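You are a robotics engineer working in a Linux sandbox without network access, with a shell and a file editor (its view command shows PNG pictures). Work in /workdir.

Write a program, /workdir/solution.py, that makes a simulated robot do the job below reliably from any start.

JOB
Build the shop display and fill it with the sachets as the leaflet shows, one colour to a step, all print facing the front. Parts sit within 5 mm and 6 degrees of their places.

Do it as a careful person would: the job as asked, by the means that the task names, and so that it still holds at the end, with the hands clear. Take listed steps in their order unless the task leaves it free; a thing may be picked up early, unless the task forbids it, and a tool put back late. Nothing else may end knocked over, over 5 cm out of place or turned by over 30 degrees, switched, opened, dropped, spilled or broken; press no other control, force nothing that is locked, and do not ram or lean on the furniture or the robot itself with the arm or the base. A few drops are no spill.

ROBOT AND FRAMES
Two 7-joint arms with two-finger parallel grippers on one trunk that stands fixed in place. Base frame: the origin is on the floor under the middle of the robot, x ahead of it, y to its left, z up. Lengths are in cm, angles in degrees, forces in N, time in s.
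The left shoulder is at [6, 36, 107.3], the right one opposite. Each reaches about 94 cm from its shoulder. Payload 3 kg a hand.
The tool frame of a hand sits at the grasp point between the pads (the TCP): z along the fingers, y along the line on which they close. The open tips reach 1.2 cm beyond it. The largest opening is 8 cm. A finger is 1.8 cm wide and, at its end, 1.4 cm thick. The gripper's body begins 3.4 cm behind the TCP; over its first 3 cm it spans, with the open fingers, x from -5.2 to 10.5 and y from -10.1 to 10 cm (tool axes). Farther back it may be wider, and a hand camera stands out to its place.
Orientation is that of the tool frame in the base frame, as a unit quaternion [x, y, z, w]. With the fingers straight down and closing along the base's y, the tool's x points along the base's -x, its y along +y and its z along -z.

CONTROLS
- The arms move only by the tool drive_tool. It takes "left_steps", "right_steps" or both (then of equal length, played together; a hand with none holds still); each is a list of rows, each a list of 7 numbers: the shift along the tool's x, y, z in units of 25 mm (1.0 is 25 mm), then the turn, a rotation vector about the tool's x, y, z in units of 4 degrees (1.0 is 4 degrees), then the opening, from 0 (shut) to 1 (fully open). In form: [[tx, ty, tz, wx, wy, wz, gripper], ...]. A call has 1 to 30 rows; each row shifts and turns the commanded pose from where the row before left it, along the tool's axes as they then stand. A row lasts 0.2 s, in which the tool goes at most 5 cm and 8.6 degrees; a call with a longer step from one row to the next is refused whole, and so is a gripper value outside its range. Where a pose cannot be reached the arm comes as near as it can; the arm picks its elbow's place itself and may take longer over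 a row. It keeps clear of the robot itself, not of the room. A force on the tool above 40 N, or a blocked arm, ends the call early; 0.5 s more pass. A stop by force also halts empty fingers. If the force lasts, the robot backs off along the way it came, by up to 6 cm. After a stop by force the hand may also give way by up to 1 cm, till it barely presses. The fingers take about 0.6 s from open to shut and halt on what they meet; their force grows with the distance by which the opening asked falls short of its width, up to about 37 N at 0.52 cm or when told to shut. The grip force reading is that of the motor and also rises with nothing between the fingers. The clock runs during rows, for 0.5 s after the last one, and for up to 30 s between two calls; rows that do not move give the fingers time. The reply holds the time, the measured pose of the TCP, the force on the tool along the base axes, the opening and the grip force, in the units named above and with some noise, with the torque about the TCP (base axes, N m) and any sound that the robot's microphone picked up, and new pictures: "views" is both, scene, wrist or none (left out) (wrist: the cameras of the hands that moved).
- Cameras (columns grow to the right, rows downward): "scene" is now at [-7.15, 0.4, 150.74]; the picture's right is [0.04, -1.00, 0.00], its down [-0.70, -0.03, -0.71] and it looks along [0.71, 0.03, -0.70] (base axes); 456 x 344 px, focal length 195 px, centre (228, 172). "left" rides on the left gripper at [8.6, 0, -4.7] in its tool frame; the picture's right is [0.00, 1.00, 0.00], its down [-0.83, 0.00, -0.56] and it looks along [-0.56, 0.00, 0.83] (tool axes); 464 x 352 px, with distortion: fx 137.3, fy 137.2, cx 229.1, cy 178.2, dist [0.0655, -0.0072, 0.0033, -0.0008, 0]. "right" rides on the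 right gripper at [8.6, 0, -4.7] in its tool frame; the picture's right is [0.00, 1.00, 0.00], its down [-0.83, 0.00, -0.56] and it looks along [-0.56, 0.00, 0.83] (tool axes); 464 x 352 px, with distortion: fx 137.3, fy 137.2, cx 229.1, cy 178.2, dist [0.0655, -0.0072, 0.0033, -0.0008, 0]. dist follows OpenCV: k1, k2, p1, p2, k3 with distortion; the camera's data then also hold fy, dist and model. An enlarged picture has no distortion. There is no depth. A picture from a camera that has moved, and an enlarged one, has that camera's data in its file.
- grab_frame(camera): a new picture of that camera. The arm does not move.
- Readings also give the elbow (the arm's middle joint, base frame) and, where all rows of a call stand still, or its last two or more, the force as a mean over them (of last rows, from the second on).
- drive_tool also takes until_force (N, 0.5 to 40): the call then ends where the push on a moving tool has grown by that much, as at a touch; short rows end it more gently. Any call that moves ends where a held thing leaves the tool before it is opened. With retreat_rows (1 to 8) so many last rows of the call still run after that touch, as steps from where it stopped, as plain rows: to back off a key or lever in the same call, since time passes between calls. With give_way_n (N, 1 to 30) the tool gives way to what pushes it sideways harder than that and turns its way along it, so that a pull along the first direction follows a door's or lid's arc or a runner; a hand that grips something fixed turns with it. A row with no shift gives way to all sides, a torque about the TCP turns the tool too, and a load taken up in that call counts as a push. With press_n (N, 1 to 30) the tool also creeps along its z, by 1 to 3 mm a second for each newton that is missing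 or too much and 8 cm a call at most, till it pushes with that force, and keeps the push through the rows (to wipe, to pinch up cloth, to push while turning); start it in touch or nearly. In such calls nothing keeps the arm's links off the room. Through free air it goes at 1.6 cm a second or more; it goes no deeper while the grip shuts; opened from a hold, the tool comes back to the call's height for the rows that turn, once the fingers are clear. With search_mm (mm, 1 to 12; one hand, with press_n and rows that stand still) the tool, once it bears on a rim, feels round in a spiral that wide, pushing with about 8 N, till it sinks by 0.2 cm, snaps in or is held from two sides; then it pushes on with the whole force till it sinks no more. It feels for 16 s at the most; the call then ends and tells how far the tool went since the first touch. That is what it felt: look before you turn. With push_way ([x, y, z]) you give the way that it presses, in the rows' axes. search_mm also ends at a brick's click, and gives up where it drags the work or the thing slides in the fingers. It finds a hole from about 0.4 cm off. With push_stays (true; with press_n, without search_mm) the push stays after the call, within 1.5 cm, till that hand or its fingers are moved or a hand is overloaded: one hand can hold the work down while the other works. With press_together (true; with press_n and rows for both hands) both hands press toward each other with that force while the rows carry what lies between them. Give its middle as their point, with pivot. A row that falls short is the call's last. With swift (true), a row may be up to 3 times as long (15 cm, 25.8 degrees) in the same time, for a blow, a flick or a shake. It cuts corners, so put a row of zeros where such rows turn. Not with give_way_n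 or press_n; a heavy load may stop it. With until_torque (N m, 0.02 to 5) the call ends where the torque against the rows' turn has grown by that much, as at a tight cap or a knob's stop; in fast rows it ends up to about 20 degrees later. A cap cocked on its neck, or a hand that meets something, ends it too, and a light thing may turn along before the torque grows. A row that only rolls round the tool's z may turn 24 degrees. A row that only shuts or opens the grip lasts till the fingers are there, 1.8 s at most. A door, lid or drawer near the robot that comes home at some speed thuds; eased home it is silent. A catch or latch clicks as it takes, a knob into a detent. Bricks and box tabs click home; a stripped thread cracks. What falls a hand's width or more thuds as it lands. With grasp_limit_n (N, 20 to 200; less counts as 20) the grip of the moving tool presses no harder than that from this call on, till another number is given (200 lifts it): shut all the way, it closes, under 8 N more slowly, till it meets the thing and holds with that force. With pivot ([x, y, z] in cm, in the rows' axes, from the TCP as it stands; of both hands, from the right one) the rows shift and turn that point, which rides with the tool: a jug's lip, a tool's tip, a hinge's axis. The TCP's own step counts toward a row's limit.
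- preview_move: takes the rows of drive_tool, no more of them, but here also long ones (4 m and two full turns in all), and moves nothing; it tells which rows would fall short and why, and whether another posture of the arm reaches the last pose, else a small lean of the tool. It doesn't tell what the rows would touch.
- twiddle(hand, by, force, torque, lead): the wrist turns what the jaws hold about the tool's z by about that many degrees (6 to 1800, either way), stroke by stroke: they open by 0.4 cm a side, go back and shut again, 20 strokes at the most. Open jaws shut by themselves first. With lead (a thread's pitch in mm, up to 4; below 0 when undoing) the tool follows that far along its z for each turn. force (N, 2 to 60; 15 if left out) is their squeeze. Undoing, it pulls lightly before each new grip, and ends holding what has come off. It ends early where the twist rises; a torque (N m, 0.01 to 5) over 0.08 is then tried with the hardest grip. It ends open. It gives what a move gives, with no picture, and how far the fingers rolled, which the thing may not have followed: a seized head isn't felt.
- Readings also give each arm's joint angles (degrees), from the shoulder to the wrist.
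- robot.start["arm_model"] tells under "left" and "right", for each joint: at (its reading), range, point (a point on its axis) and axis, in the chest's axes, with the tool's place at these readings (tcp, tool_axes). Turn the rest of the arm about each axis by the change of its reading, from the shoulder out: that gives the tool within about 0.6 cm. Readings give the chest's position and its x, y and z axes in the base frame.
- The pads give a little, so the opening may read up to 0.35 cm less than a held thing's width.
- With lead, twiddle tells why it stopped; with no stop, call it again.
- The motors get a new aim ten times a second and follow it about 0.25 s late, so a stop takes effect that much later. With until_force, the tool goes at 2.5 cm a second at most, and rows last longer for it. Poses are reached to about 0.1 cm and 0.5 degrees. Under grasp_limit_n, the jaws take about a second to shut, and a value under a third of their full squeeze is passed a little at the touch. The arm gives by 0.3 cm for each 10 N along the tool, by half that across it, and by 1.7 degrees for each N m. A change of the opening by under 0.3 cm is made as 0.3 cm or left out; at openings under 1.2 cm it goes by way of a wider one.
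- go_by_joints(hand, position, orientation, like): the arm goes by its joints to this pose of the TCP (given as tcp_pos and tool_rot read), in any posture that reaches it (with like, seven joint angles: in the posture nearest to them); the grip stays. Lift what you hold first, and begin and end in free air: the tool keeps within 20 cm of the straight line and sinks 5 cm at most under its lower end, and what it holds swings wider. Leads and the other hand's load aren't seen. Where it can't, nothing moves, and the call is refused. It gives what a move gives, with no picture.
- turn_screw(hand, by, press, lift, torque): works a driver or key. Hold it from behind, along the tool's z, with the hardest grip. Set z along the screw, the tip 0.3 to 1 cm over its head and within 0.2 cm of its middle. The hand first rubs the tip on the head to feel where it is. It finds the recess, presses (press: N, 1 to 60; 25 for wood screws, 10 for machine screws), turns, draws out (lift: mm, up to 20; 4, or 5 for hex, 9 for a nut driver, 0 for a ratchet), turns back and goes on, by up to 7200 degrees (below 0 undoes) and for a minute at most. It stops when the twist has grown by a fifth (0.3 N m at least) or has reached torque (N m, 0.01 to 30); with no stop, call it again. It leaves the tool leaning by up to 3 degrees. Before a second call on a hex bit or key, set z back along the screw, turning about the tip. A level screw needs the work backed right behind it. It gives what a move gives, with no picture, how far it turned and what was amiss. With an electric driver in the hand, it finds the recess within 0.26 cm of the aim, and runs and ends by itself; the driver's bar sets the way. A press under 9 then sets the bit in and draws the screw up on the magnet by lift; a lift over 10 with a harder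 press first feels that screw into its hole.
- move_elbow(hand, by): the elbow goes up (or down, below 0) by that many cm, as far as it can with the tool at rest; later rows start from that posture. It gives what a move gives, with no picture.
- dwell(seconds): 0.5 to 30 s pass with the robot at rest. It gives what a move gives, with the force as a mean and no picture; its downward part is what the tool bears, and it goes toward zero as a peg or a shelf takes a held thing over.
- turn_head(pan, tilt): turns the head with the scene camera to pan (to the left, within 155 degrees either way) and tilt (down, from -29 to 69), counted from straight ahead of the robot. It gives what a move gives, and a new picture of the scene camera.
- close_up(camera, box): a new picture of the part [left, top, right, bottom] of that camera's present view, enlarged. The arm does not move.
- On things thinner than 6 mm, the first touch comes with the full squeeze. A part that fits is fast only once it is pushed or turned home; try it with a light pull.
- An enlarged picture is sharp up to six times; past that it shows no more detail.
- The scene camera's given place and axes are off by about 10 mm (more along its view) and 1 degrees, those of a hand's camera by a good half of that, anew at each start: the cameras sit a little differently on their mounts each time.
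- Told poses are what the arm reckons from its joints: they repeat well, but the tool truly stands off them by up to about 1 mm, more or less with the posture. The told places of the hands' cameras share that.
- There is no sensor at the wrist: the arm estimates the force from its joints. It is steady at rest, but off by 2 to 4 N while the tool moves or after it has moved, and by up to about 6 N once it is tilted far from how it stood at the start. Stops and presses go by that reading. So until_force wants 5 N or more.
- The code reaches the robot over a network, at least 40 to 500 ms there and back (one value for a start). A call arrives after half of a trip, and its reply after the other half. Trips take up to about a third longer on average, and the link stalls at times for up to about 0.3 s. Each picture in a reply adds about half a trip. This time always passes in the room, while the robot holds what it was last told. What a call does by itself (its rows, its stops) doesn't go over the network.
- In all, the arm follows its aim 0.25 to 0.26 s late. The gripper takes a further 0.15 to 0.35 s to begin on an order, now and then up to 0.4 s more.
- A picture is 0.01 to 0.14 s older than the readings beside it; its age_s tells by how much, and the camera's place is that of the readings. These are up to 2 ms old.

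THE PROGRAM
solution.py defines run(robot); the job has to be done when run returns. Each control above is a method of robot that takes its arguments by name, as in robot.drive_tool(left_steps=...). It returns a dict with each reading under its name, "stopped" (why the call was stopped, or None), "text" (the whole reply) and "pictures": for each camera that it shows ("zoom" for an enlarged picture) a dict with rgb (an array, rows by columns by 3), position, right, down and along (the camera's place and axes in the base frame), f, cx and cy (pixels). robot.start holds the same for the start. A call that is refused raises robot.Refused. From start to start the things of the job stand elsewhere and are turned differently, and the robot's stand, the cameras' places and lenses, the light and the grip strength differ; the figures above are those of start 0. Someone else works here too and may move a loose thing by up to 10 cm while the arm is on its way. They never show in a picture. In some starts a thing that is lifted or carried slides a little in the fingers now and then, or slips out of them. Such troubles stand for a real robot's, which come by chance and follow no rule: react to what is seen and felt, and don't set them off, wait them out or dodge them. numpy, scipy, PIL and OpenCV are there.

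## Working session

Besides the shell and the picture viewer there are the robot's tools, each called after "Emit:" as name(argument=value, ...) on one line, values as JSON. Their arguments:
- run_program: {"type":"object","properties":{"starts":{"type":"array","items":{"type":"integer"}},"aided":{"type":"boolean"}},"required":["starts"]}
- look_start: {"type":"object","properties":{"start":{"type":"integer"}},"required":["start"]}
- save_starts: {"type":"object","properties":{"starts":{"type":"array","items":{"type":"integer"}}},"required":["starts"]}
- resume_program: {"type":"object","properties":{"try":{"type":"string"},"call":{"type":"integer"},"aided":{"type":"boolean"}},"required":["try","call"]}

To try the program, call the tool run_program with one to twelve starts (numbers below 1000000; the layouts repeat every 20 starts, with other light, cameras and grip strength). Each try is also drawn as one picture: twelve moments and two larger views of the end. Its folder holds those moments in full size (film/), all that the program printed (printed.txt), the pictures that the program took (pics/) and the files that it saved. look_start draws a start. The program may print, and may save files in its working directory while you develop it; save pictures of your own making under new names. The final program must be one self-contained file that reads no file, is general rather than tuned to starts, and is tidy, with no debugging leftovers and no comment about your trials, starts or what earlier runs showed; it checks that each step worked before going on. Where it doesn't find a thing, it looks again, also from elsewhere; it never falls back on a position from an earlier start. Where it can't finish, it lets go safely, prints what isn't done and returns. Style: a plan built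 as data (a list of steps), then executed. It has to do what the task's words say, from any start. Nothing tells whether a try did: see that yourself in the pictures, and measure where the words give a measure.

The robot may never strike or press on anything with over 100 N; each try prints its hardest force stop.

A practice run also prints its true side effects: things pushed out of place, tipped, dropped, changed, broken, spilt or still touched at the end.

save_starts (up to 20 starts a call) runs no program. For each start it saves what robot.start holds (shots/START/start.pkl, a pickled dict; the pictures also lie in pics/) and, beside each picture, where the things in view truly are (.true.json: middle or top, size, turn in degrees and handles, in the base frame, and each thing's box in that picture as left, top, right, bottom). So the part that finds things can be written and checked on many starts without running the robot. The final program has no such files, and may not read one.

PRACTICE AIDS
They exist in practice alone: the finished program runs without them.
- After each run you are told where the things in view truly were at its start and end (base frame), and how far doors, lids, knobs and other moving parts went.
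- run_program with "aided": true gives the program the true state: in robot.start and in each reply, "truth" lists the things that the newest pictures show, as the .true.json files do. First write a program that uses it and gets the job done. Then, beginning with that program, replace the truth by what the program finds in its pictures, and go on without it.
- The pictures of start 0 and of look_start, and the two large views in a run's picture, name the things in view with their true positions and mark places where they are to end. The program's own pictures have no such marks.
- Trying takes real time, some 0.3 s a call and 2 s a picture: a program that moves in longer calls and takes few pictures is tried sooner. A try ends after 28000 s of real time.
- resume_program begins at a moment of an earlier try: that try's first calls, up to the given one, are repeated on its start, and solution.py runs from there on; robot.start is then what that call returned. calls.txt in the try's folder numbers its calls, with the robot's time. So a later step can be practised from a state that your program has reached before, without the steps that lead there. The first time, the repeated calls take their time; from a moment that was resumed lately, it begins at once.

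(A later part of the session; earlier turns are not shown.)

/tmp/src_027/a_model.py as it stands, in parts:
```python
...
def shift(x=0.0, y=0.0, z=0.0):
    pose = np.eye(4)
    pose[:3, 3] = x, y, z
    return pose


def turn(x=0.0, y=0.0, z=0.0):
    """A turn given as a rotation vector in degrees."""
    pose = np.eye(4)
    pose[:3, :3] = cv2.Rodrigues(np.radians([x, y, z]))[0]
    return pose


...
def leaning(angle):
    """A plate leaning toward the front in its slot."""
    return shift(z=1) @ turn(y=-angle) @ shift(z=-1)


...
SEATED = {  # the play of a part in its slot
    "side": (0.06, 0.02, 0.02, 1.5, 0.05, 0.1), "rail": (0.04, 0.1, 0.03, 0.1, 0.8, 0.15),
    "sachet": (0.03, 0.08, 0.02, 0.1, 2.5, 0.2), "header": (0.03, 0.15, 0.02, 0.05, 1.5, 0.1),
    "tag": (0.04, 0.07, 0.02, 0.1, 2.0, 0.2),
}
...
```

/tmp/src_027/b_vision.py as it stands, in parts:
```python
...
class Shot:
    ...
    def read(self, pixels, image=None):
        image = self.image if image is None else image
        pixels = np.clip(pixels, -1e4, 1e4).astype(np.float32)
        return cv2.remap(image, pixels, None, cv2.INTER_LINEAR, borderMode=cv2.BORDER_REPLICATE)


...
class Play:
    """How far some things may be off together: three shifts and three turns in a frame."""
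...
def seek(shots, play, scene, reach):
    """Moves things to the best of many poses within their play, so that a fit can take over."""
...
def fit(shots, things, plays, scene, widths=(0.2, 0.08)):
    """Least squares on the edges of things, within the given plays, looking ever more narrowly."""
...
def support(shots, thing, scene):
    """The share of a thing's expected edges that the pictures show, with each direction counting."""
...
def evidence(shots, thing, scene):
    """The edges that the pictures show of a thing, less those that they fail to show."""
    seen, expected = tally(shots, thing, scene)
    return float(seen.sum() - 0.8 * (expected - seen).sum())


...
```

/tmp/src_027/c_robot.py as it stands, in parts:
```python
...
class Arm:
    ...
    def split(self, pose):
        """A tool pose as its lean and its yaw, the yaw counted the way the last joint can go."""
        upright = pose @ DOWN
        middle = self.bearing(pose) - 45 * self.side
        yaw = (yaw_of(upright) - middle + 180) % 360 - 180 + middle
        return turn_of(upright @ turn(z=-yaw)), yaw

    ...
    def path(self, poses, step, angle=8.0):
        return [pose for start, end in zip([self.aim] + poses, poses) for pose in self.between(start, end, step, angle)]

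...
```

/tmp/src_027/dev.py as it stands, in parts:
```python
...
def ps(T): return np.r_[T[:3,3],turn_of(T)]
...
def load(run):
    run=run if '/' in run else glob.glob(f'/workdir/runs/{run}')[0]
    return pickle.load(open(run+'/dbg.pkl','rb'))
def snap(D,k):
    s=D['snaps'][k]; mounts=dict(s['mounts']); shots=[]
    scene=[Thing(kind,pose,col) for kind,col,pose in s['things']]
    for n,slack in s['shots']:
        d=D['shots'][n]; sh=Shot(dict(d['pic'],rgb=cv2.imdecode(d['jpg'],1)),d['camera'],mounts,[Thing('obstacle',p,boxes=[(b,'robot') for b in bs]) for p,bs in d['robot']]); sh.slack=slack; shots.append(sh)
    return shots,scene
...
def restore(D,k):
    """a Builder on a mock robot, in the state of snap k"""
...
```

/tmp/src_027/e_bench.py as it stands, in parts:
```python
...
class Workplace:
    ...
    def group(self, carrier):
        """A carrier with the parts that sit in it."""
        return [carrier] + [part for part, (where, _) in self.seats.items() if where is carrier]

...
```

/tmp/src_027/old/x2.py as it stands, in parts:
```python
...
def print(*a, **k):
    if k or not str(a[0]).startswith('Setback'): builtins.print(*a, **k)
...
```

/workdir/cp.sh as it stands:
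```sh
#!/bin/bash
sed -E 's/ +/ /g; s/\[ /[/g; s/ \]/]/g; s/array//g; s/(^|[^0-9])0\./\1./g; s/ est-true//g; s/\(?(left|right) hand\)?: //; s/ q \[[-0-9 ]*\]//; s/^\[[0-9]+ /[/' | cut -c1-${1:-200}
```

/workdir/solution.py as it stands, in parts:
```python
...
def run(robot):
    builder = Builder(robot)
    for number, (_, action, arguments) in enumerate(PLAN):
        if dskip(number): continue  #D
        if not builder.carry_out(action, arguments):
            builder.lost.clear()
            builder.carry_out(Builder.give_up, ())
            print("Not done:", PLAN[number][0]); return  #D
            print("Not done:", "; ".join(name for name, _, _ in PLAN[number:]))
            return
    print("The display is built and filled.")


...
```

```bash
cd /workdir && grep -E '^\[' runs/028_start107/log.txt | sed -n '251,268p' | grep -v "preview\|watch" | ./cp.sh 130; sed -n '288,297p' runs/028_start107/calls.txt | cut -c1-200; cat src/d_grips.py; sed -n 1,73p src/dev.py
```

```text
[c264 s35] STEP 8 set in the right side
[c266 s36] mv r [77.93 -49.69 85.72] err [-.12 -.03 .06] .3 F [-1. -.3 .2] w 2.18
[c267 s36] follow rack [.49, .69, .69] [-.06 1.17 . . . -.75] 
[c267 s36] look side False .15 -31.02 <side [-.11 -.77 .02] yaw -94.0 tilt 6>
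[c269 s37] mv r [67.96 -34.72 99.61] err [-.05 .01 .] .2 F [-.5 -.5 .9] w 8.01
[c270 s37] follow rack [.71, .71, .71] [.01 -.01 . . . .03] 
[c272 s38] mv r [77.76 -47.75 85.67] err [-.09 . .01] .1 F [-1.2 -.8 .] w 2.16
[c273 s38] mv r [77.76 -47.75 85.67] err [-.08 . .04] .1 F [-1.2 -.8 .5] w 2.16
[c274 s38] mv r [77.63 -48.6 81.2] err [-.02 . .05] .2 F [-.2 -1.9 -.5] w 2.16
[c275 s38] mv r [77.63 -48.6 81.2] err [-.03 -.02 .04] .2 F [. -1.2 -1.5] w .59
[c276 s38] mv r [77.63 -48.6 84.4] err [-.04 -.03 -.01] .2 F [-.8 -1. -.5] w .59
[c276 s38] drawn side 1.0 .0
[c278 s38] mv r [70.36 -17.47 83.94] err [.03 -.05 .03] .1 F [.6 -1.5 -1.2] w .59
288 503.2 s close_up
289 508.4 s preview_move
290 508.4 s preview_move
291 512.0 s drive_tool
292 512.1 s preview_move
293 518.9 s drive_tool
294 519.0 s close_up
295 520.0 s drive_tool
296 522.4 s drive_tool
297 523.8 s drive_tool


# ---------------------------------------------------------------------------- grips

THICKNESS = {"side": 0.6, "sachet": 0.3, "header": 0.4, "tag": 0.4}
IN_HAND = np.array([0.25, 0, 0.25, 0, 2.5, 0])  # the play of a part between the pads
SACHET_GRIP = shift(z=10.0) @ turn(z=90) @ DOWN


class Pinch:
    """A way to close the fingers on a part; the frame is in the part's, in the middle of what the pads cover."""

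    def __init__(self, frame, depth, width, cost):
        self.frame, self.depth, self.width, self.cost = frame, depth, width, cost
        self.tool, self.shallow = self.skewed(0), depth < 0.8

    def skewed(self, skew):
        """The tool's pose where the fingers meet a plate askew, to square it as they shut."""
        return self.frame @ turn(x=skew) @ shift(z=self.depth / 2 * np.cos(np.radians(skew)) - TIP)

    def span(self, skew):
        return self.depth * abs(np.sin(np.radians(skew))) + self.width / np.cos(np.radians(skew))


class Grip:
    """A planned grip: the tool's poses on the way in, and the part's pose in the hand afterward."""

    def __init__(self, arm, way_in, opening, widths, in_hand, way_out=None, ready=True, free=np.inf):
        self.arm, self.way_in, self.opening = arm, way_in, opening
        self.widths, self.in_hand, self.way_out = widths, in_hand, way_out
        self.ready = ready  # whether the part can go straight to its place in this grip
        self.free = free  # the fingers' clearance on their way in


def rim_of(part):
    """Where fingers may reach round a part: a point, the way in, the closing axis and the width there."""
    x, y, z = np.eye(3)
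    both = (1, -1)
    if part.kind == "rail":
        places = list(itertools.product(np.arange(-7.5, 7.6, 1.5), both))
        return ([((0, along, 1.4 + 1.4 * s), -s * z, x, 2.2) for along, s in places]
                + [((1.1 * s, along, 1.4), -s * x, z, 2.8) for along, s in places]
                + [((0, 9.4 * s, 1.4), -s * y, axis, width) for s in both for axis, width in ((x, 2.2), (z, 2.8))])
    if part.kind == "side":
        teeth = [(notch - SIDE_X - 1.0, floor + 1.8) for notch, floor in STEPS]
        return ([((along, 0, 0), z, y, 0.6) for along in range(-8, 9, 2)]
                + [((9, 0, up), -x, y, 0.6) for up in range(1, 12, 2)]
                + [((-9, 0, 1.2), x, y, 0.6), ((7.5, 0, 12.8), -z, y, 0.6)]
                + [((along - 0.5, 0, top - 0.9), -z, y, 0.6) for along, top in teeth[1:]]
                + [((along, 0.3 * s, top / 2), -s * y, z, top) for along, top in teeth[:3] for s in both])
    (_, half, height), width = part.high, THICKNESS[part.kind]
    across = np.linspace(1 - half, half - 1, 2 * int(half / 2) + 1)
    ups = np.linspace(1, height - 1, int(height / 2) + 1)
    rim = ([((0, along, height * (1 + s) / 2), -s * z, x, width) for along in across for s in both]
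           + [((0, half * s, up), -s * y, x, width) for up in ups for s in both])
    if part.kind == "tag":
        rim += [((0.2 * s, along, 2.1), -s * x, z, 4.2) for along in (-2, 0, 2) for s in both]
        rim += [((0.2 * s, 0, up), -s * x, y, 7.0) for up in (0.8, 2.1, 3.4) for s in both]
        rim += [((0, 0, 2.1 + 2.1 * s), -s * z, y, 7.0) for s in both]
    return rim


def pinches_of(part):
    """All the ways to pinch a part that keep the rest of the hand off it, the steadiest first."""
    pinches, body = [], Thing(part.kind, np.eye(4), part.colour)
    for point, inward, axis, width in rim_of(part):
        extent = abs((part.high - part.low) @ inward)
        if extent > 2:
            reaches = [(depth, slant, shift()) for depth in (2.0, 1.35, 0.9) for slant in range(-60, 61, 20)]
        else:  # round the edges of a plate, where no corner of a finger may stand out beyond its far face
            reaches = [(extent - 0.1, slant, shift(slant / 40, 0, -abs(slant) / 65)) for slant in (-20, 0, 20)]
        for (depth, slant, offset), sign in itertools.product(reaches, (1, -1)):
            frame = frame_at(point + depth / 2 * inward, sign * axis, inward) @ offset @ turn(y=slant)
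            lever = np.linalg.norm(np.cross(frame[:3, 3] - part.middle, frame[:3, 2]))
            pinch = Pinch(frame, depth, width, lever / 10 + abs(slant) / 80 + (2 - depth) ** 2 / 2)
            if clearance(hand_at(pinch.tool, width + 0.6), body) > 0.2:
                pinches.append(pinch)
    return sorted(pinches, key=lambda pinch: pinch.cost)


def hands_apart(first, first_width, second, second_width, margin=0.8):
    """Whether two hands can hold a part at once, and each of them come and go."""
    return all(clearance(hand_at(first @ shift(z=-a), min(first_width + 2, OPEN)),
                         hand_at(second @ shift(z=-b), min(second_width + 2, OPEN))) > margin
               for a, b in ((0, 0), (4, 0), (0, 4)))


def by_corner(kind, along, down, raised, first=0.0, second=0.0):
    """A part's pose from where its first lower corner is, how much higher the second, and how far each is across."""
    half = {"side": 9.0, "rail": 9.4, "sachet": 4.1, "header": 9.4, "tag": 3.5}[kind]
    frame = turn(z=90) if kind == "side" else np.eye(4)
    per_cm = np.degrees(1 / (2 * half))
    return (frame @ shift(first, along - half, -down) @ turn(z=(first - second) * per_cm)
            @ turn(x=raised * per_cm) @ shift(0, half) @ inverse(frame))


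def way_into_slot(kind, wiggle):
    """Poses of a part, from its goal, that lead into the slot: one corner, then the other, each feeling to and fro."""
    feel, back = [wiggle, -wiggle] if wiggle else [], -0.1 - wiggle / 2
    way = ([(0.25, -0.3, 0.7), (0.25, 0.15, 0.7)] + [(0.25, 0.2, 0.7, each) for each in feel]
           + [(0.25, 0.4, 0.7), (back, 0.4, 0.7), (back, 0.45, 0.3)] + [(back, 0.45, 0.2, 0, each) for each in feel]
           + [(-0.1, 0.45, 0), (0, 0.7, 0)])
    return [shift(z=mouth) @ by_corner(kind, *each) for mouth in MOUTHS[kind] for each in way]
import pickle,time,sys
import glob
for _f in sorted(glob.glob('/workdir/src/[a-y]_*.py')): exec(compile(open(_f).read(),_f,'exec'))
np.set_printoptions(precision=2,suppress=True,linewidth=160)
def draw(shot,things,scene,k=2):
    im=cv2.resize(shot.rgb[...,::-1].copy(),None,fx=k,fy=k,interpolation=cv2.INTER_CUBIC)
    for e in scanned_edges([shot],[t for t in things if t.pose is not None],scene,.3):
        w=.8+.07*e.scale; o,s=e.nearest(np.zeros(len(e)),w)
        for p,a,oo,ss,ww in zip(e.pixels,e.along,o,s,w):
            c=(0,255,0) if abs(oo)<1.3*ww and ss>.3 else (255,0,255)
            q=(p+.5)*k-.5
            cv2.line(im,tuple(((q-a*2.5)*16).astype(int)),tuple(((q+a*2.5)*16).astype(int)),c,1,cv2.LINE_AA,4)
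    return im
def sheet(ims,cols,name='/workdir/pics/m.png'):
    h=max(i.shape[0] for i in ims);w=max(i.shape[1] for i in ims)
    M=np.zeros((h*((len(ims)+cols-1)//cols),w*cols,3),'u1')
    for n,i in enumerate(ims): M[n//cols*h:n//cols*h+i.shape[0],n%cols*w:n%cols*w+i.shape[1]]=i
    cv2.imwrite(name,M)
def ps(T): return np.r_[T[:3,3],turn_of(T)]
def faces(shots,thing,scene,extra=()):
    """least-squares offset of each box face"""
    rows={};A=[];b=[];W=[]
    for th in (thing,*extra):
      for e in scanned_edges(shots,[th],scene,.6):
        o,s=e.nearest(np.zeros(len(e)),.2*e.scale); J=e.slope(th.pose)[:,:3]; L=carry(inverse(th.pose),e.points)
        for i in range(len(e)):
            if s[i]<.4: continue
            A.append({rows.setdefault((k,round(L[i,k],2)),len(rows)):J[i,k]/e.scale[i] for k in range(3) if k!=e.axes[i]}); b.append(o[i]/e.scale[i]); W.append(e.weight[i])
    M=np.zeros((len(A),len(rows)))
    for i,a in enumerate(A):
        for j,v in a.items(): M[i,j]=v
    b=np.array(b);x=np.zeros(len(rows))
    for c in (.3,.2,.1,.07,.05,.05):
        w=np.array(W)/(1+((b-M@x)/c)**2); x=np.linalg.solve(M.T@(w[:,None]*M)+.5*np.eye(len(x)),M.T@(w*b))
    n=(w[:,None]*M**2).sum(0)
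    print(thing,' '.join(f"{'xyz'[k]}{v:g}:{x[j]:+.2f}" for (k,v),j in sorted(rows.items()) if n[j]>1.5))
def fingers(tool,w):
    return [Thing('obstacle',tool,boxes=[box(1.3,(s*(w/2-.3),s*(w/2+1.7)),(-1.5,1.5),'robot') for s in (1,-1)]+[box(1.4,(s*(w/2),s*(w/2+3)),(-4,-1),'robot') for s in (1,-1)]+[box(3.2,10.2,(-12,-3.3),'robot')])]
def load(run):
    run=run if '/' in run else glob.glob(f'/workdir/runs/{run}')[0]
    return pickle.load(open(run+'/dbg.pkl','rb'))
def snap(D,k):
    s=D['snaps'][k]; mounts=dict(s['mounts']); shots=[]
    scene=[Thing(kind,pose,col) for kind,col,pose in s['things']]
    for n,slack in s['shots']:
        d=D['shots'][n]; sh=Shot(dict(d['pic'],rgb=cv2.imdecode(d['jpg'],1)),d['camera'],mounts,[Thing('obstacle',p,boxes=[(b,'robot') for b in bs]) for p,bs in d['robot']]); sh.slack=slack; shots.append(sh)
    return shots,scene
def dlog(*a): print(*[round(x,2) if isinstance(x,float) else x for x in a])
def djob(j): pass
def dsnap(*a,**k): pass
def dtruth(p): return ''
class Mock:
    Refused=KeyError
    def __init__(s,start): s.start=start
    def preview_move(s,**k): return {}
def restore(D,k):
    """a Builder on a mock robot, in the state of snap k"""
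    s=D['snaps'][k]; j=Builder(Mock(D.get('start') or pickle.load(open('/workdir/shots/0/start.pkl','rb')))); sc=j.scene
    for t,(kind,colour,pose) in zip(sc,s['things']): t.dress(colour); t.pose=pose
    j.seats={sc[p]:(sc[c],T) for p,(c,T) in s['seats'].items()}; j.built={k:sc[p] for k,p in s['built'].items()}
    j.lost={sc[p]:T for p,T in s.get('lost',{}).items()}; j.cameras.mounts.update(s['mounts'])
    j.keep_out=[Thing('obstacle',p,boxes=[(b,'white') for b in bs]) for p,bs in s.get('keep',[])]
    for a in j.arms:
        a.pose,a.width,h,a.in_hand,a.opening=s['arms'][a.name]; a.held=None if h is None else sc[h]; a.aim=a.pose
    return j
def rectify(shot,pose,o,u,v,w,h,ppc):
    """picture of the plane through o spanned by u (right), v (down) in the frame pose; ticks each cm"""
    U,V=np.meshgrid((np.arange(int(w*ppc))+.5)/ppc,(np.arange(int(h*ppc))+.5)/ppc)
    P=np.array(o,float)+U[...,None]*np.array(u,float)+V[...,None]*np.array(v,float)
    im=shot.read(shot.project(carry(pose,P))[0],shot.rgb)[...,::-1].copy()
    for k in range(int(w)+1): im[:6,min(int(k*ppc),im.shape[1]-1)]=(0,255,0)
    for k in range(int(h)+1): im[min(int(k*ppc),im.shape[0]-1),:6]=(0,255,0)
    return im
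```

```bash
cd /workdir && sed -n 60,215p src/a_model.py
```

```text
def leaning(angle):
    """A plate leaning toward the front in its slot."""
    return shift(z=1) @ turn(y=-angle) @ shift(z=-1)


# ---------------------------------------------------------------------------- the kit

TABLE = 72.0
FLOOR = 0.6  # a tray's top and the bottom of every slot, over the table
COLOURS = {
    "table": (135, 138, 133), "wood": (124, 88, 61), "tray": (68, 54, 45), "slot": (40, 27, 18),
    "ply": (162, 135, 91), "kraft": (203, 158, 98), "banner": (48, 105, 66),
    "green": (60, 150, 65), "red": (210, 48, 60), "yellow": (245, 215, 50),
    "blue": (48, 88, 195), "orange": (255, 135, 40), "white": (250, 250, 245),
    "black": (58, 60, 68), "pad": (12, 12, 12), "robot": (140, 140, 140),
}
CARRIERS = ("base", "rack", "tray")
STEPS = [(-5.87 + 3.0 * k, 2.0 + 1.6 * k) for k in range(5)]  # notch in the display: x, height
SIDE_X, SIDE_Y = 1.5, 9.8
POCKET_Y = 4.7
TAG_X, TAG_Y = -10.1, 5.0
HEADER_X, HEADER_Z = 9.0, 7.4
TONGUE = 2.0  # the header's foot hangs this far under its shoulders, between the sides
RACK = [(3.6 * row, side * POCKET_Y) for row in range(-2, 3) for side in (1, -1)]
RACK_SIDES = [(1.3, -13.6), (1.3, -18.0)]
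RACK_HEADER = (15.3, -1.3)
TRAY_TAGS = [(-12.17, 5.5), (-12.17, -5.5)]
STEP_COLOURS = ("green", "red", "yellow", "blue", "orange")  # from the front, as on the leaflet
MOUTHS = {  # how far over its place a part meets each rim that it has to pass
    "side": (1.4,), "rail": (1.8,), "sachet": (2.2,), "header": (5.4, 3.4, 2.0), "tag": (1.4,),
}
FLAT = np.array([1, 1, 0, 0, 0, 2.5])  # the play of a thing that slides on the table
SEATED = {  # the play of a part in its slot
    "side": (0.06, 0.02, 0.02, 1.5, 0.05, 0.1), "rail": (0.04, 0.1, 0.03, 0.1, 0.8, 0.15),
    "sachet": (0.03, 0.08, 0.02, 0.1, 2.5, 0.2), "header": (0.03, 0.15, 0.02, 0.05, 1.5, 0.1),
    "tag": (0.04, 0.07, 0.02, 0.1, 2.0, 0.2),
}


def box(x, y, z, colour):
    """A box from three ranges; a single number stands for a range of plus and minus that."""
    ranges = [(-r, r) if np.isscalar(r) else sorted(r) for r in (x, y, z)]
    return np.array(ranges, float).T, colour


def around(middle, half=0.0005):
    """A range; by default only as thick as a print."""
    return middle - half, middle + half


def side_boxes():
    outline = []
    for x, height in STEPS:
        x -= SIDE_X
        outline += [(x - 0.54, height + 1.8), (x + 0.54, height), (x + 1.47, height + 1.8)]
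    x = HEADER_X - SIDE_X
    outline += [(x - 0.25, 12.8), (x + 0.25, HEADER_Z + TONGUE), (9.0, 12.8)]
    starts = [-9.0] + [end for end, _ in outline]
    return [box((start, end), 0.3, (0, top), "ply") for start, (end, top) in zip(starts, outline)]


def boxes_of(kind, colour):
    """The boxes of a thing; its frame is at the middle of its foot, with the front toward -x."""
    both = (1, -1)
    if kind == "base":
        return ([box(11.75, 11.8, (0, 2), "wood")]
                + [box(around(SIDE_X, 9.08), around(s * SIDE_Y, 0.4), around(2), "slot") for s in both]
                + [box(around(TAG_X, 0.27), around(s * TAG_Y, 3.58), around(2), "slot") for s in both])
    if kind == "rack":
        return ([box((-9.08, 19.75), (-19.7, 10.1), (0, FLOOR), "tray")]
                + [box(around(x, 1.08), 9.35, (FLOOR, 2.6), "tray") for x, _ in RACK[::2]]
                + [box(around(x, 9.45), around(y, 0.9), (FLOOR, 2.0), "tray") for x, y in RACK_SIDES]
                + [box(around(RACK_HEADER[0], 0.8), around(RACK_HEADER[1], 10.6), (FLOOR, 2.6), "tray")])
    if kind == "tray":
        return ([box(14.5, 12.5, (0, FLOOR), "tray")]
                + [box(around(x, 0.7), around(y, 3.97), (FLOOR, 1.8), "tray") for x, y in TRAY_TAGS])
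    if kind == "side":
        return side_boxes()
    if kind == "rail":
        return ([box(1.1, 9.4, (0, 2.8), "wood"), box(0.49, 10.7, (0, 2.8), "wood")]
                + [box(0.27, around(s * POCKET_Y, 4.22), around(2.8), "slot") for s in both])
    if kind == "sachet":
        return [box(0.05, 4.1, (0, 10.42), "kraft"), box(around(-0.05), 4.1, (7.82, 10.14), colour)]
    if kind == "header":
        return [box(0.2, 9.38, (0, TONGUE), "kraft"), box(0.2, 10.7, (TONGUE, 18), "kraft"),
                box(around(-0.2), 10.25, (12.5, 17.5), "banner")]
    return [box(0.2, 3.5, (0, 4.2), colour)]


class Thing:
    """A rigid thing made of boxes, with sample points along the edges of these."""

    def __init__(self, kind, pose=None, colour=None, boxes=None):
        self.kind, self.pose = kind, pose
        self.dress(colour, boxes)

    def dress(self, colour, boxes=None):
        boxes = boxes or boxes_of(self.kind, colour)
        self.colour = colour
        self.boxes = np.array([limits for limits, _ in boxes])
        self.colours = np.array([COLOURS[name] for _, name in boxes], float)
        self.low, self.high = self.boxes[:, 0].min(0), self.boxes[:, 1].max(0)
        self.middle = (self.low + self.high) / 2
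        self.radius = np.linalg.norm(self.high - self.low) / 2
        self.corners = np.array([c for limits in self.boxes for c in itertools.product(*limits.T)])
        if self.kind != "obstacle":
            self.points, self.axes = self.edge_samples()

    def edge_samples(self):
        samples = []
        for limits, axis in itertools.product(self.boxes, range(3)):
            size = limits[1] - limits[0]
            if size[axis] < 0.35:
                continue
            count = int(np.clip(3.2 * np.sqrt(size[axis]), 2, 16))
            places = [limits[:, k] if size[k] > 0.02 else [limits[:, k].mean()] for k in range(3)]
            places[axis] = limits[0, axis] + size[axis] * (np.arange(count) + 0.75) / (count + 0.5)
            samples += [(*point, axis) for point in itertools.product(*places)]
        samples = np.unique(np.round(samples, 3), axis=0)
        return samples[:, :3], samples[:, 3].astype(int)

    @property
    def centre(self):
        return carry(self.pose, self.middle)

    def flips(self):
        """The half turns about its middle that leave a part's outline as it is, after no turn at all."""
        turns = [(0, 0, 0)] + ([] if self.kind == "side" else list(180 * np.eye(3)))
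        return [shift(*self.middle) @ turn(*each) @ shift(*-self.middle) for each in turns]

    def __str__(self):
        return f"{self.colour} {self.kind}" if self.colour else self.kind


def outline(*things):
    return np.concatenate([carry(t.pose, list(itertools.product(*zip(t.low, t.high)))) for t in things])


def clearance(a, b):
    """How far apart two things are at least; below 0 they overlap."""
    apart = np.linalg.norm(a.centre - b.centre) - a.radius - b.radius
    if apart > 3:
        return apart
    first, second = a.pose[:3, :3].T, b.pose[:3, :3].T
    crossed = np.cross(first[:, None], second[None]).reshape(9, 3)
    axes = np.r_[first, second, unit(crossed[np.linalg.norm(crossed, axis=1) > 0.01])]
    middles = [carry(t.pose, t.boxes.mean(1)) @ axes.T for t in (a, b)]
    halves = [(t.boxes[:, 1] - t.boxes[:, 0]) / 2 @ np.abs(axes @ t.pose[:3, :3]).T for t in (a, b)]
    return (np.abs(middles[0][:, None] - middles[1]) - halves[0][:, None] - halves[1]).max(2).min()


def room(thing, others):
    """The least clearance of a thing from the table and from other things."""
    over_table = carry(thing.pose, thing.corners)[:, 2].min() - TABLE
    return min([over_table] + [clearance(thing, o) for o in others if o is not thing and o.pose is not None])
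```

```bash
cd /workdir && for r in runs/0*; do h=$(grep -c "HARNESS\|_x[0-9]\|forced" $r/solution.py 2>/dev/null); s=$(grep -h "slipped out" $r/printed.txt 2>/dev/null | sed -E 's/.*the (.*) slipped.*/\1/' | tr '\n' ','); e=$(tail -1 $r/printed.txt | cut -c1-28); echo "${r#runs/} h$h [$s] $e"; done | awk '{print}' | sed 's/The display is built and fil/OK/; s/_start/:/' | cut -c1-80 | tail -125 | paste - - | column -t -s$'\t' | cut -c1-170
```

```text
bash: column: command not found
tail: cannot open 'runs/002_start1/printed.txt' for reading: No such file or directory
```

```bash
cd /workdir && grep -n "^def \|^class " src/b_vision.py src/b_where.py && sed -n '/^class Play/,/^class MountPlay/p;/^def seek/,/^def /p;/^def support/,/^def sweep/p' src/b_vision.py | head -120
```

```text
src/b_vision.py:9:def features(rgb):
src/b_vision.py:13:class Shot:
src/b_vision.py:50:def cast(eye, rays, things):
src/b_vision.py:75:class Edges:
src/b_vision.py:144:class Play:
src/b_vision.py:159:class MountPlay:
src/b_vision.py:172:class ShotPlay:
src/b_vision.py:186:def scanned_edges(shots, things, scene, reach):
src/b_vision.py:194:def nudge(play, amount):
src/b_vision.py:199:def seek(shots, play, scene, reach):
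src/b_vision.py:218:def fit(shots, things, plays, scene, widths=(0.2, 0.08)):
src/b_vision.py:244:def tally(shots, thing, scene):
src/b_vision.py:256:def support(shots, thing, scene):
src/b_vision.py:265:def evidence(shots, thing, scene):
src/b_vision.py:271:def sweep(shot, thing, scene, lies, area, pitch, count=1):
src/b_where.py:3:def edge_cloud(shots, centre, radius=24.0):
src/b_where.py:34:def unexplained(cloud, scene):
src/b_where.py:47:def poses_in_cloud(cloud, thing, count=14):
class Play:
    """How far some things may be off together: three shifts and three turns in a frame."""

    def __init__(self, things, spread, frame=None):
        self.things, self.spread = things, np.array(spread, float)
        self.frame = things[0].pose if frame is None else frame

    def slope(self, edges):
        return edges.slope(self.frame) if edges.thing in self.things else None

    def apply(self, move):
        for thing in self.things:
            thing.pose = self.frame @ move @ inverse(self.frame) @ thing.pose


class MountPlay:
def seek(shots, play, scene, reach):
    """Moves things to the best of many poses within their play, so that a fit can take over."""
    found = scanned_edges(shots, play.things, scene, reach)
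    random = np.random.default_rng(0)
    slopes = [(play.slope(edges) * play.spread).astype(np.float32) for edges in found]
    best = np.zeros((1, 6))
    for count, width, blur in ((2500, 1.0, 0.09), (1200, 0.25, 0.05), (800, 0.08, 0.025)):
        tries = np.r_[best, best[random.integers(len(best), size=count)] + width * random.normal(size=(count, 6))]
        rating = -0.3 * (tries ** 2 * (play.spread > 0)).sum(1)
        for edges, slope in zip(found, slopes):
            pixels = max(1.0, blur * edges.half)
            smooth = maximum_filter1d(np.tanh(edges.profile / 0.35), 2 * int(pixels / 2) + 1, axis=1)
            smooth = np.pad(gaussian_filter1d(smooth, pixels, axis=1), ((0, 0), (1, 1)))
            index = np.clip(slope @ tries.T.astype(np.float32) + edges.half + 1.5, 0, 2 * edges.half + 2)
            rating += edges.weight @ np.take_along_axis(smooth, index.astype(int), 1)
        best = tries[np.argsort(-rating)[:25]]
    nudge(play, best[0])


def fit(shots, things, plays, scene, widths=(0.2, 0.08)):
def support(shots, thing, scene):
    """The share of a thing's expected edges that the pictures show, with each direction counting."""
    seen, expected = tally(shots, thing, scene)
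    if expected.sum() < 5:
        return 0.0
    say = np.minimum(expected, 12)
    return float(say @ (seen / (expected + 1e-9)) / say.sum())


def evidence(shots, thing, scene):
    """The edges that the pictures show of a thing, less those that they fail to show."""
    seen, expected = tally(shots, thing, scene)
    return float(seen.sum() - 0.8 * (expected - seen).sum())


def sweep(shot, thing, scene, lies, area, pitch, count=1):
```

```bash
cd /workdir && python3 - <<'E'
import glob,re,os,collections
R=collections.defaultdict(list)
for r in sorted(glob.glob('runs/0*')):
    p=r+'/printed.txt'
    if not os.path.exists(p): continue
    t=open(p).read()
    s=re.findall(r'the ([a-z ]+) slipped out',t)
    R[r[5:8]].append(r.split('start')[1]+('+' if 'built and filled' in t else '-')+''.join(x.split()[-1][:2].title() for x in s))
for k,v in R.items(): print(k,' '.join(v))
E
cat src/old/x2.py | head -50
```

```text
003 0-
004 0- 1- 2- 3- 4- 5- 6- 7- 8- 9-
005 10- 11- 13- 17- 18-
006 0-
007 0-
008 0-
009 1-
010 1-
011 1-
012 1- 3-Ra 4- 9-
013 1- 12-Si 14-Si 15- 4- 9-Ra
014 1- 14- 15- 19- 4- 9-Ra
015 15- 18- 4-
016 12- 14- 3- 4- 9-
017 1- 13- 14- 18- 4- 8-
018 13- 18-
019 23- 29- 36- 38-
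020 37+ 43+ 49+Ra 56+
021 42+ 63+
022 42+ 61+
024 0- 10- 11- 16- 2- 5- 6- 7-
025 1- 16- 3- 5-
026 1- 16- 3- 5-
027 102+ 107+Ra 108+RaTaTa 111+
028 102+ 107-Si 108+RaRa 111+

# practice harness: lets go of some parts in mid-carry, and goes on after a failed step
_X = dict(todo=set(), rng=None, place=None)
_glide = Arm.glide
def _x_glide(self, *poses, step=3.0):
    if self.held and _X['place'] in _X['todo']:
        _X['todo'].remove(_X['place'])
        path = self.path(list(poses), step); k = int(_X['rng'].integers(1, min(len(path), 26) + 1))
        rows = self.rows(path[:k] + [path[k - 1]] * 2)
        for r in rows[-4:]: r[-1] = min(1, (self.width + 0.8) / 8)
        self.read(self.robot.drive_tool(**{self.name + '_steps': rows})); self.aim = self.pose
        part, self.held = self.held, None
        dlog('DROP', part, k, len(path), part.centre)
        self.set_opening(min(8, self.width + 0.3))
        raise Lost(part, "was let go")
    return _glide(self, *poses, step=step)
Arm.glide = _x_glide
TRIES = 5
import builtins
def print(*a, **k):
    if k or not str(a[0]).startswith('Setback'): builtins.print(*a, **k)
def run(robot):
    b = Builder(robot); rng = _X['rng'] = np.random.default_rng(int(robot.start['pictures']['scene']['rgb'].sum()))
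    todo = [(0.6, ('side', int(rng.choice([1, -1])))), (1, ('rail', int(rng.integers(5)))), (1, ('header',)), (1, ('tag', int(rng.choice([1, -1])))), (0.5, ('sachet', int(rng.integers(5)), int(rng.choice([1, -1]))))]
    _X['todo'] = {p for w, p in todo if rng.random() < w}
    for number, (name, action, arguments) in enumerate(PLAN):
        if dskip(number) or action is Builder.straighten: continue
        _X['place'] = arguments[0] if action is Builder.install else None
        if not b.carry_out(action, arguments):
            dlog('FAILED', name); builtins.print('FAILED', name)
            if not _X['place'] or _X['place'][0] in ('side', 'rail'): return
            gone = [a.held for a in b.arms if a.held] + list(b.lost) + [p for p in b.parts if p not in b.seats and p.kind == _X['place'][0]]
            b.lost.clear(); b.carry_out(Builder.give_up, ())
            b.parts = [p for p in b.parts if p not in gone]
```

```bash
cd /workdir && cat > t17.py <<'E'
exec(open('src/dev.py').read())
def find_rolls(self, shots):
    for sachet in [each for each in self.sachets if each in self.group(self.rack)]:
        holder = self.rack.pose @ self.holders[sachet][1]
        results = []
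        s0=support(shots,sachet,self.scene)
        for roll in (0, 9, -9, 17, -17, 25, -25, 33, -33, 41, -41):
            stand = shift(0, -roll / 16, min(abs(roll) / 18, 1.3)) @ shift(*sachet.middle) @ turn(x=roll) @ shift(*-sachet.middle)
            for lean in (-5, 0, 5):
                sachet.pose = holder @ leaning(lean) @ stand
                if roll:
                    seek(shots[::2], Play([sachet], (0.1, 0.4, 0.15, 4, 1.5, 0.3), holder@shift(*sachet.middle)), self.scene, 1.5)
                    fit(shots[::2], [sachet], [Play([sachet], (0.1, 0.4, 0.15, 4, 2, 0.3), holder@shift(*sachet.middle))], self.scene)
                else:
                    fit(shots[::2], [sachet], [Play([sachet], SEATED['sachet'])], self.scene,(.35,.15,.08))
                results.append((evidence(shots, sachet, self.scene), support(shots, sachet, self.scene), roll, sachet.pose))
        up=max([r for r in results if r[2]==0], key=lambda r:r[0])
        best=max(results,key=lambda r:r[0]-10*(r[2]!=0))
        sachet.pose=best[3]
        l=[t for t in TR if 'sachet' in t['name']]
        t=min(l,key=lambda t:np.linalg.norm(sachet.centre-t['centre'])) if l else None
        tr=(np.round(sachet.centre-t['centre'],1),t['tilt']) if t and np.linalg.norm(sachet.centre-t['centre'])<3.3 else ''
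        print(' ',sachet.colour[:3],f's0 {s0:.2f} up {up[0]:.0f}/{up[1]:.2f} best {best[0]:.0f}/{best[1]:.2f}',np.round(ps(inverse(holder)@sachet.pose),1),*tr)
if __name__=='__main__':
    D=load(sys.argv[1])
    for k in map(int,sys.argv[2:]):
        j=restore(D,k); shots,_=snap(D,k); shots=shots[-7:]; TR=D['snaps'][k]['truth']
        t0=time.time(); print('snap',k,D['snaps'][k].get('centre')); find_rolls(j,shots); print(time.time()-t0)
E
(OMP_NUM_THREADS=1 python3 t17.py 028_start107 20 > /tmp/a.txt 2>&1 & OMP_NUM_THREADS=1 python3 t17.py 028_start107 29 > /tmp/b.txt 2>&1 & OMP_NUM_THREADS=1 python3 t17.py 028_start107 101 > /tmp/c.txt 2>&1; wait); cat /tmp/a.txt /tmp/b.txt /tmp/c.txt | ./cp.sh
```

```text
snap 20 [72.37 -26.33 72.]
 yel s0 .90 up 254/.91 best 270/.95 [-.2 -.1 .2 -1.1 4.9 -.8] [-.1 .1 .2] 4
 ora s0 .41 up 15/.45 best 171/.84 [-.1 -1. 1.2 -15.9 -5.8 -.8]
 gre s0 .91 up 242/.90 best 242/.90 [-. -. . -. 5. .] [. -.1 -.] 6
 blu s0 .38 up -18/.38 best 209/.88 [-.2 -.9 1.1 -15. 1.5 -.6] [-.1 . .] 16
 red s0 .95 up 252/.94 best 252/.94 [-.1 . . -. 6.2 -.] [. -. -.] 6
 yel s0 .38 up 33/.46 best 235/.94 [-.1 -.2 .8 -10.9 -5.6 -.7] [-.1 .1 -.] 12
 ora s0 .89 up 193/.86 best 193/.86 [. . . . 5.7 .]
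 gre s0 .09 up -128/.16 best 200/.90 [-.1 -.7 2.4 -37.4 -5.4 -2.2] [-. -.1 -.1] 37
 blu s0 .31 up 185/.83 best 185/.83 [-.1 -. . . 6.1 .] [. -. -.] 6
 red s0 .20 up -113/.19 best 182/.98 [-.1 -.4 2.4 -36.2 -6. -1.6] [. .1 .] 37
41.835641622543335
snap 29 [71.71 -40.35 72.]
 yel s0 .87 up 158/.88 best 158/.88 [-. -. . . 4.4 -.] [. . -.] 5
 ora s0 .36 up -14/.41 best 219/.91 [. -1. 1.1 -15. -6. -.2]
 gre s0 .88 up 185/.88 best 185/.88 [-.1 . . -. 5.9 -.] [-. -.1 -.] 6
 blu s0 .32 up -75/.27 best 250/.95 [. -.8 1.1 -14.7 -.4 -.5] [-. .1 .] 16
 red s0 .98 up 241/.99 best 241/.99 [-.1 . . -. 6.3 -.1] [. -. -.] 6
 yel s0 .92 up 207/.94 best 207/.94 [.1 .1 . -. -5.9 .] [-.1 -.1 -.] 6
 ora s0 .77 up 156/.78 best 176/.78 [-.1 -.3 .3 -1.1 5.4 -.4]
 gre s0 .13 up -123/.16 best 205/.91 [-.1 -.9 1.8 -25.9 -5.8 -1.2] [-.1 -. .1] 26
 blu s0 .71 up 92/.69 best 92/.69 [-.1 . . -. 6.4 -.] [-. -. -.] 6
 red s0 .15 up -102/.15 best 162/.98 [-. -.6 2.4 -37.6 -6.2 -2.6] [.1 -. -.1] 37
42.10171604156494
snap 101 [64.45 -12.19 72.]
 yel s0 .87 up 229/.87 best 240/.89 [-.2 .2 .3 -.9 4.9 -.2] [-.1 .1 .3] 6
 ora s0 .09 up -47/.20 best -17/.21 [-. 1. 2.6 42.8 -.1 -.]
 blu s0 .14 up -61/.15 best -7/.32 [-. .7 1.8 28.4 -5.7 1.1]
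 yel s0 .84 up 170/.95 best 183/.98 [. .2 .2 -1.4 -6.3 -1.] [-.1 .1 .2] 6
 ora s0 .87 up 153/.97 best 153/.97 [-.1 .1 . -. 6.6 -.]
 blu s0 .87 up 8/.91 best 8/.91 [-.1 . . -. 5.4 .] [-.1 -.2 -.] 6
23.150370597839355
```

```bash
cd /workdir && for f in runs/0*/log.txt; do s=$(grep -h "TROUBLE.*slipped out" $f | sed -E 's/.*the (.*) slipped.*/\1/' | tr '\n' ','); m=$(grep -h "STEP" $f | tail -1 | sed -E 's/.*STEP ([0-9]+).*/\1/'); f0=$(grep -h "STEP" $f | head -1 | sed -E 's/.*STEP ([0-9]+).*/\1/'); d=${f#runs/}; echo -n "${d%/log.txt}($f0-$m)$s " | sed 's/_start/:/'; done; echo
```

```text
009:1(-) 010:1(-) 011:1(-) 012:1(-) 012:3(-) 012:4(-) 012:9(-) 013:1(-) 013:12(-) 013:14(-) 013:15(-) 013:4(-) 013:9(-) 014:1(-) 014:14(-) 014:15(-) 014:19(-) 014:4(-) 014:9(-) 015:15(-) 015:18(-) 015:4(-) 016:12(-) 016:14(-) 016:3(-) 016:4(-) 016:9(-) 017:1(0-25) 017:13(0-10) 017:14(0-23) 017:18(0-25) 017:4(0-17) 017:8(0-25) 018:13(0-19) 018:18(0-8) 019:23(0-28) 019:29(0-28) 019:36(0-26) 019:38(0-28) 020:37(0-29) 020:43(0-29) 020:49(0-29)rail, 020:56(0-29) 021:42(0-34) 021:63(0-34) 022:42(0-39) 022:61(0-39) 024:0(0-8) 024:10(0-8) 024:11(0-8)side, 024:16(0-39)black tag,white tag, 024:2(0-7) 024:5(0-39)white tag, 024:6(0-39) 024:7(0-39)rail,rail,rail, 025:1(0-39) 025:16(0-39) 025:3(0-39) 025:5(0-39) 026:1(0-39) 026:16(0-39) 026:3(0-39) 026:5(0-39)rail,white tag, 028:102(0-40) 028:107(0-24)side, 028:108(0-40)rail,rail, 028:111(0-40) 
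```

```bash
cd /workdir && cat ed.py && cp -r src /tmp/src_028 && grep -n "shaken" src/*.py | head; grep -n "SACHET_GRIP\|leaning(" src/[a-y]_*.py
```

```text
def sub(f,*pairs):
    f='/workdir/src/'+f; s=open(f).read()
    for a,b in zip(pairs[::2],pairs[1::2]):
        assert s.count(a)==1,(f,s.count(a),a[:70]); s=s.replace(a,b)
    open(f,'w').write(s)
def redef(f,name,new):
    """replace the def (function or method) called name"""
    import re
    f='/workdir/src/'+f; s=open(f).read(); ms=list(re.finditer(r'^( *)def '+name+r'\(',s,re.M)); assert len(ms)==1,(name,len(ms)); m=ms[0]
    e=re.compile(r'\n+(?= {0,%d}\S)|\n*\Z'%len(m[1])).search(s,m.end())
    new=new.strip('\n')
    open(f,'w').write(s[:m.start()]+new+s[e.start():] if new else s[:m.start()]+s[e.end():])
src/a_model.py:61:def leaning(angle):
src/d_grips.py:7:SACHET_GRIP = shift(z=10.0) @ turn(z=90) @ DOWN
src/f_finder.py:58:                sachet.pose = carrier.pose @ seat @ leaning(lean)
src/g_builder.py:92:            top = carry(part.pose, SACHET_GRIP[:3, 3] - (ahead, 0, 0))
src/g_builder.py:99:            sachet = seat @ leaning(lean)
src/g_builder.py:100:            if clearance(hand_at(sachet @ SACHET_GRIP, 0.4), self.header) > 0.05:
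src/g_builder.py:103:        way_in = [shift(z=4.5) @ entry, entry, sachet @ SACHET_GRIP]
src/g_builder.py:104:        return Grip(arm, way_in, opening, (0.3, 0.3), inverse(SACHET_GRIP), 2.8 * sachet[:3, 2], free=free)
src/g_builder.py:124:                sachet.pose = seat @ leaning(4.5)
src/g_builder.py:562:            part.pose = places[part] @ leaning(np.clip(lean, -2.5, 2.5))
```

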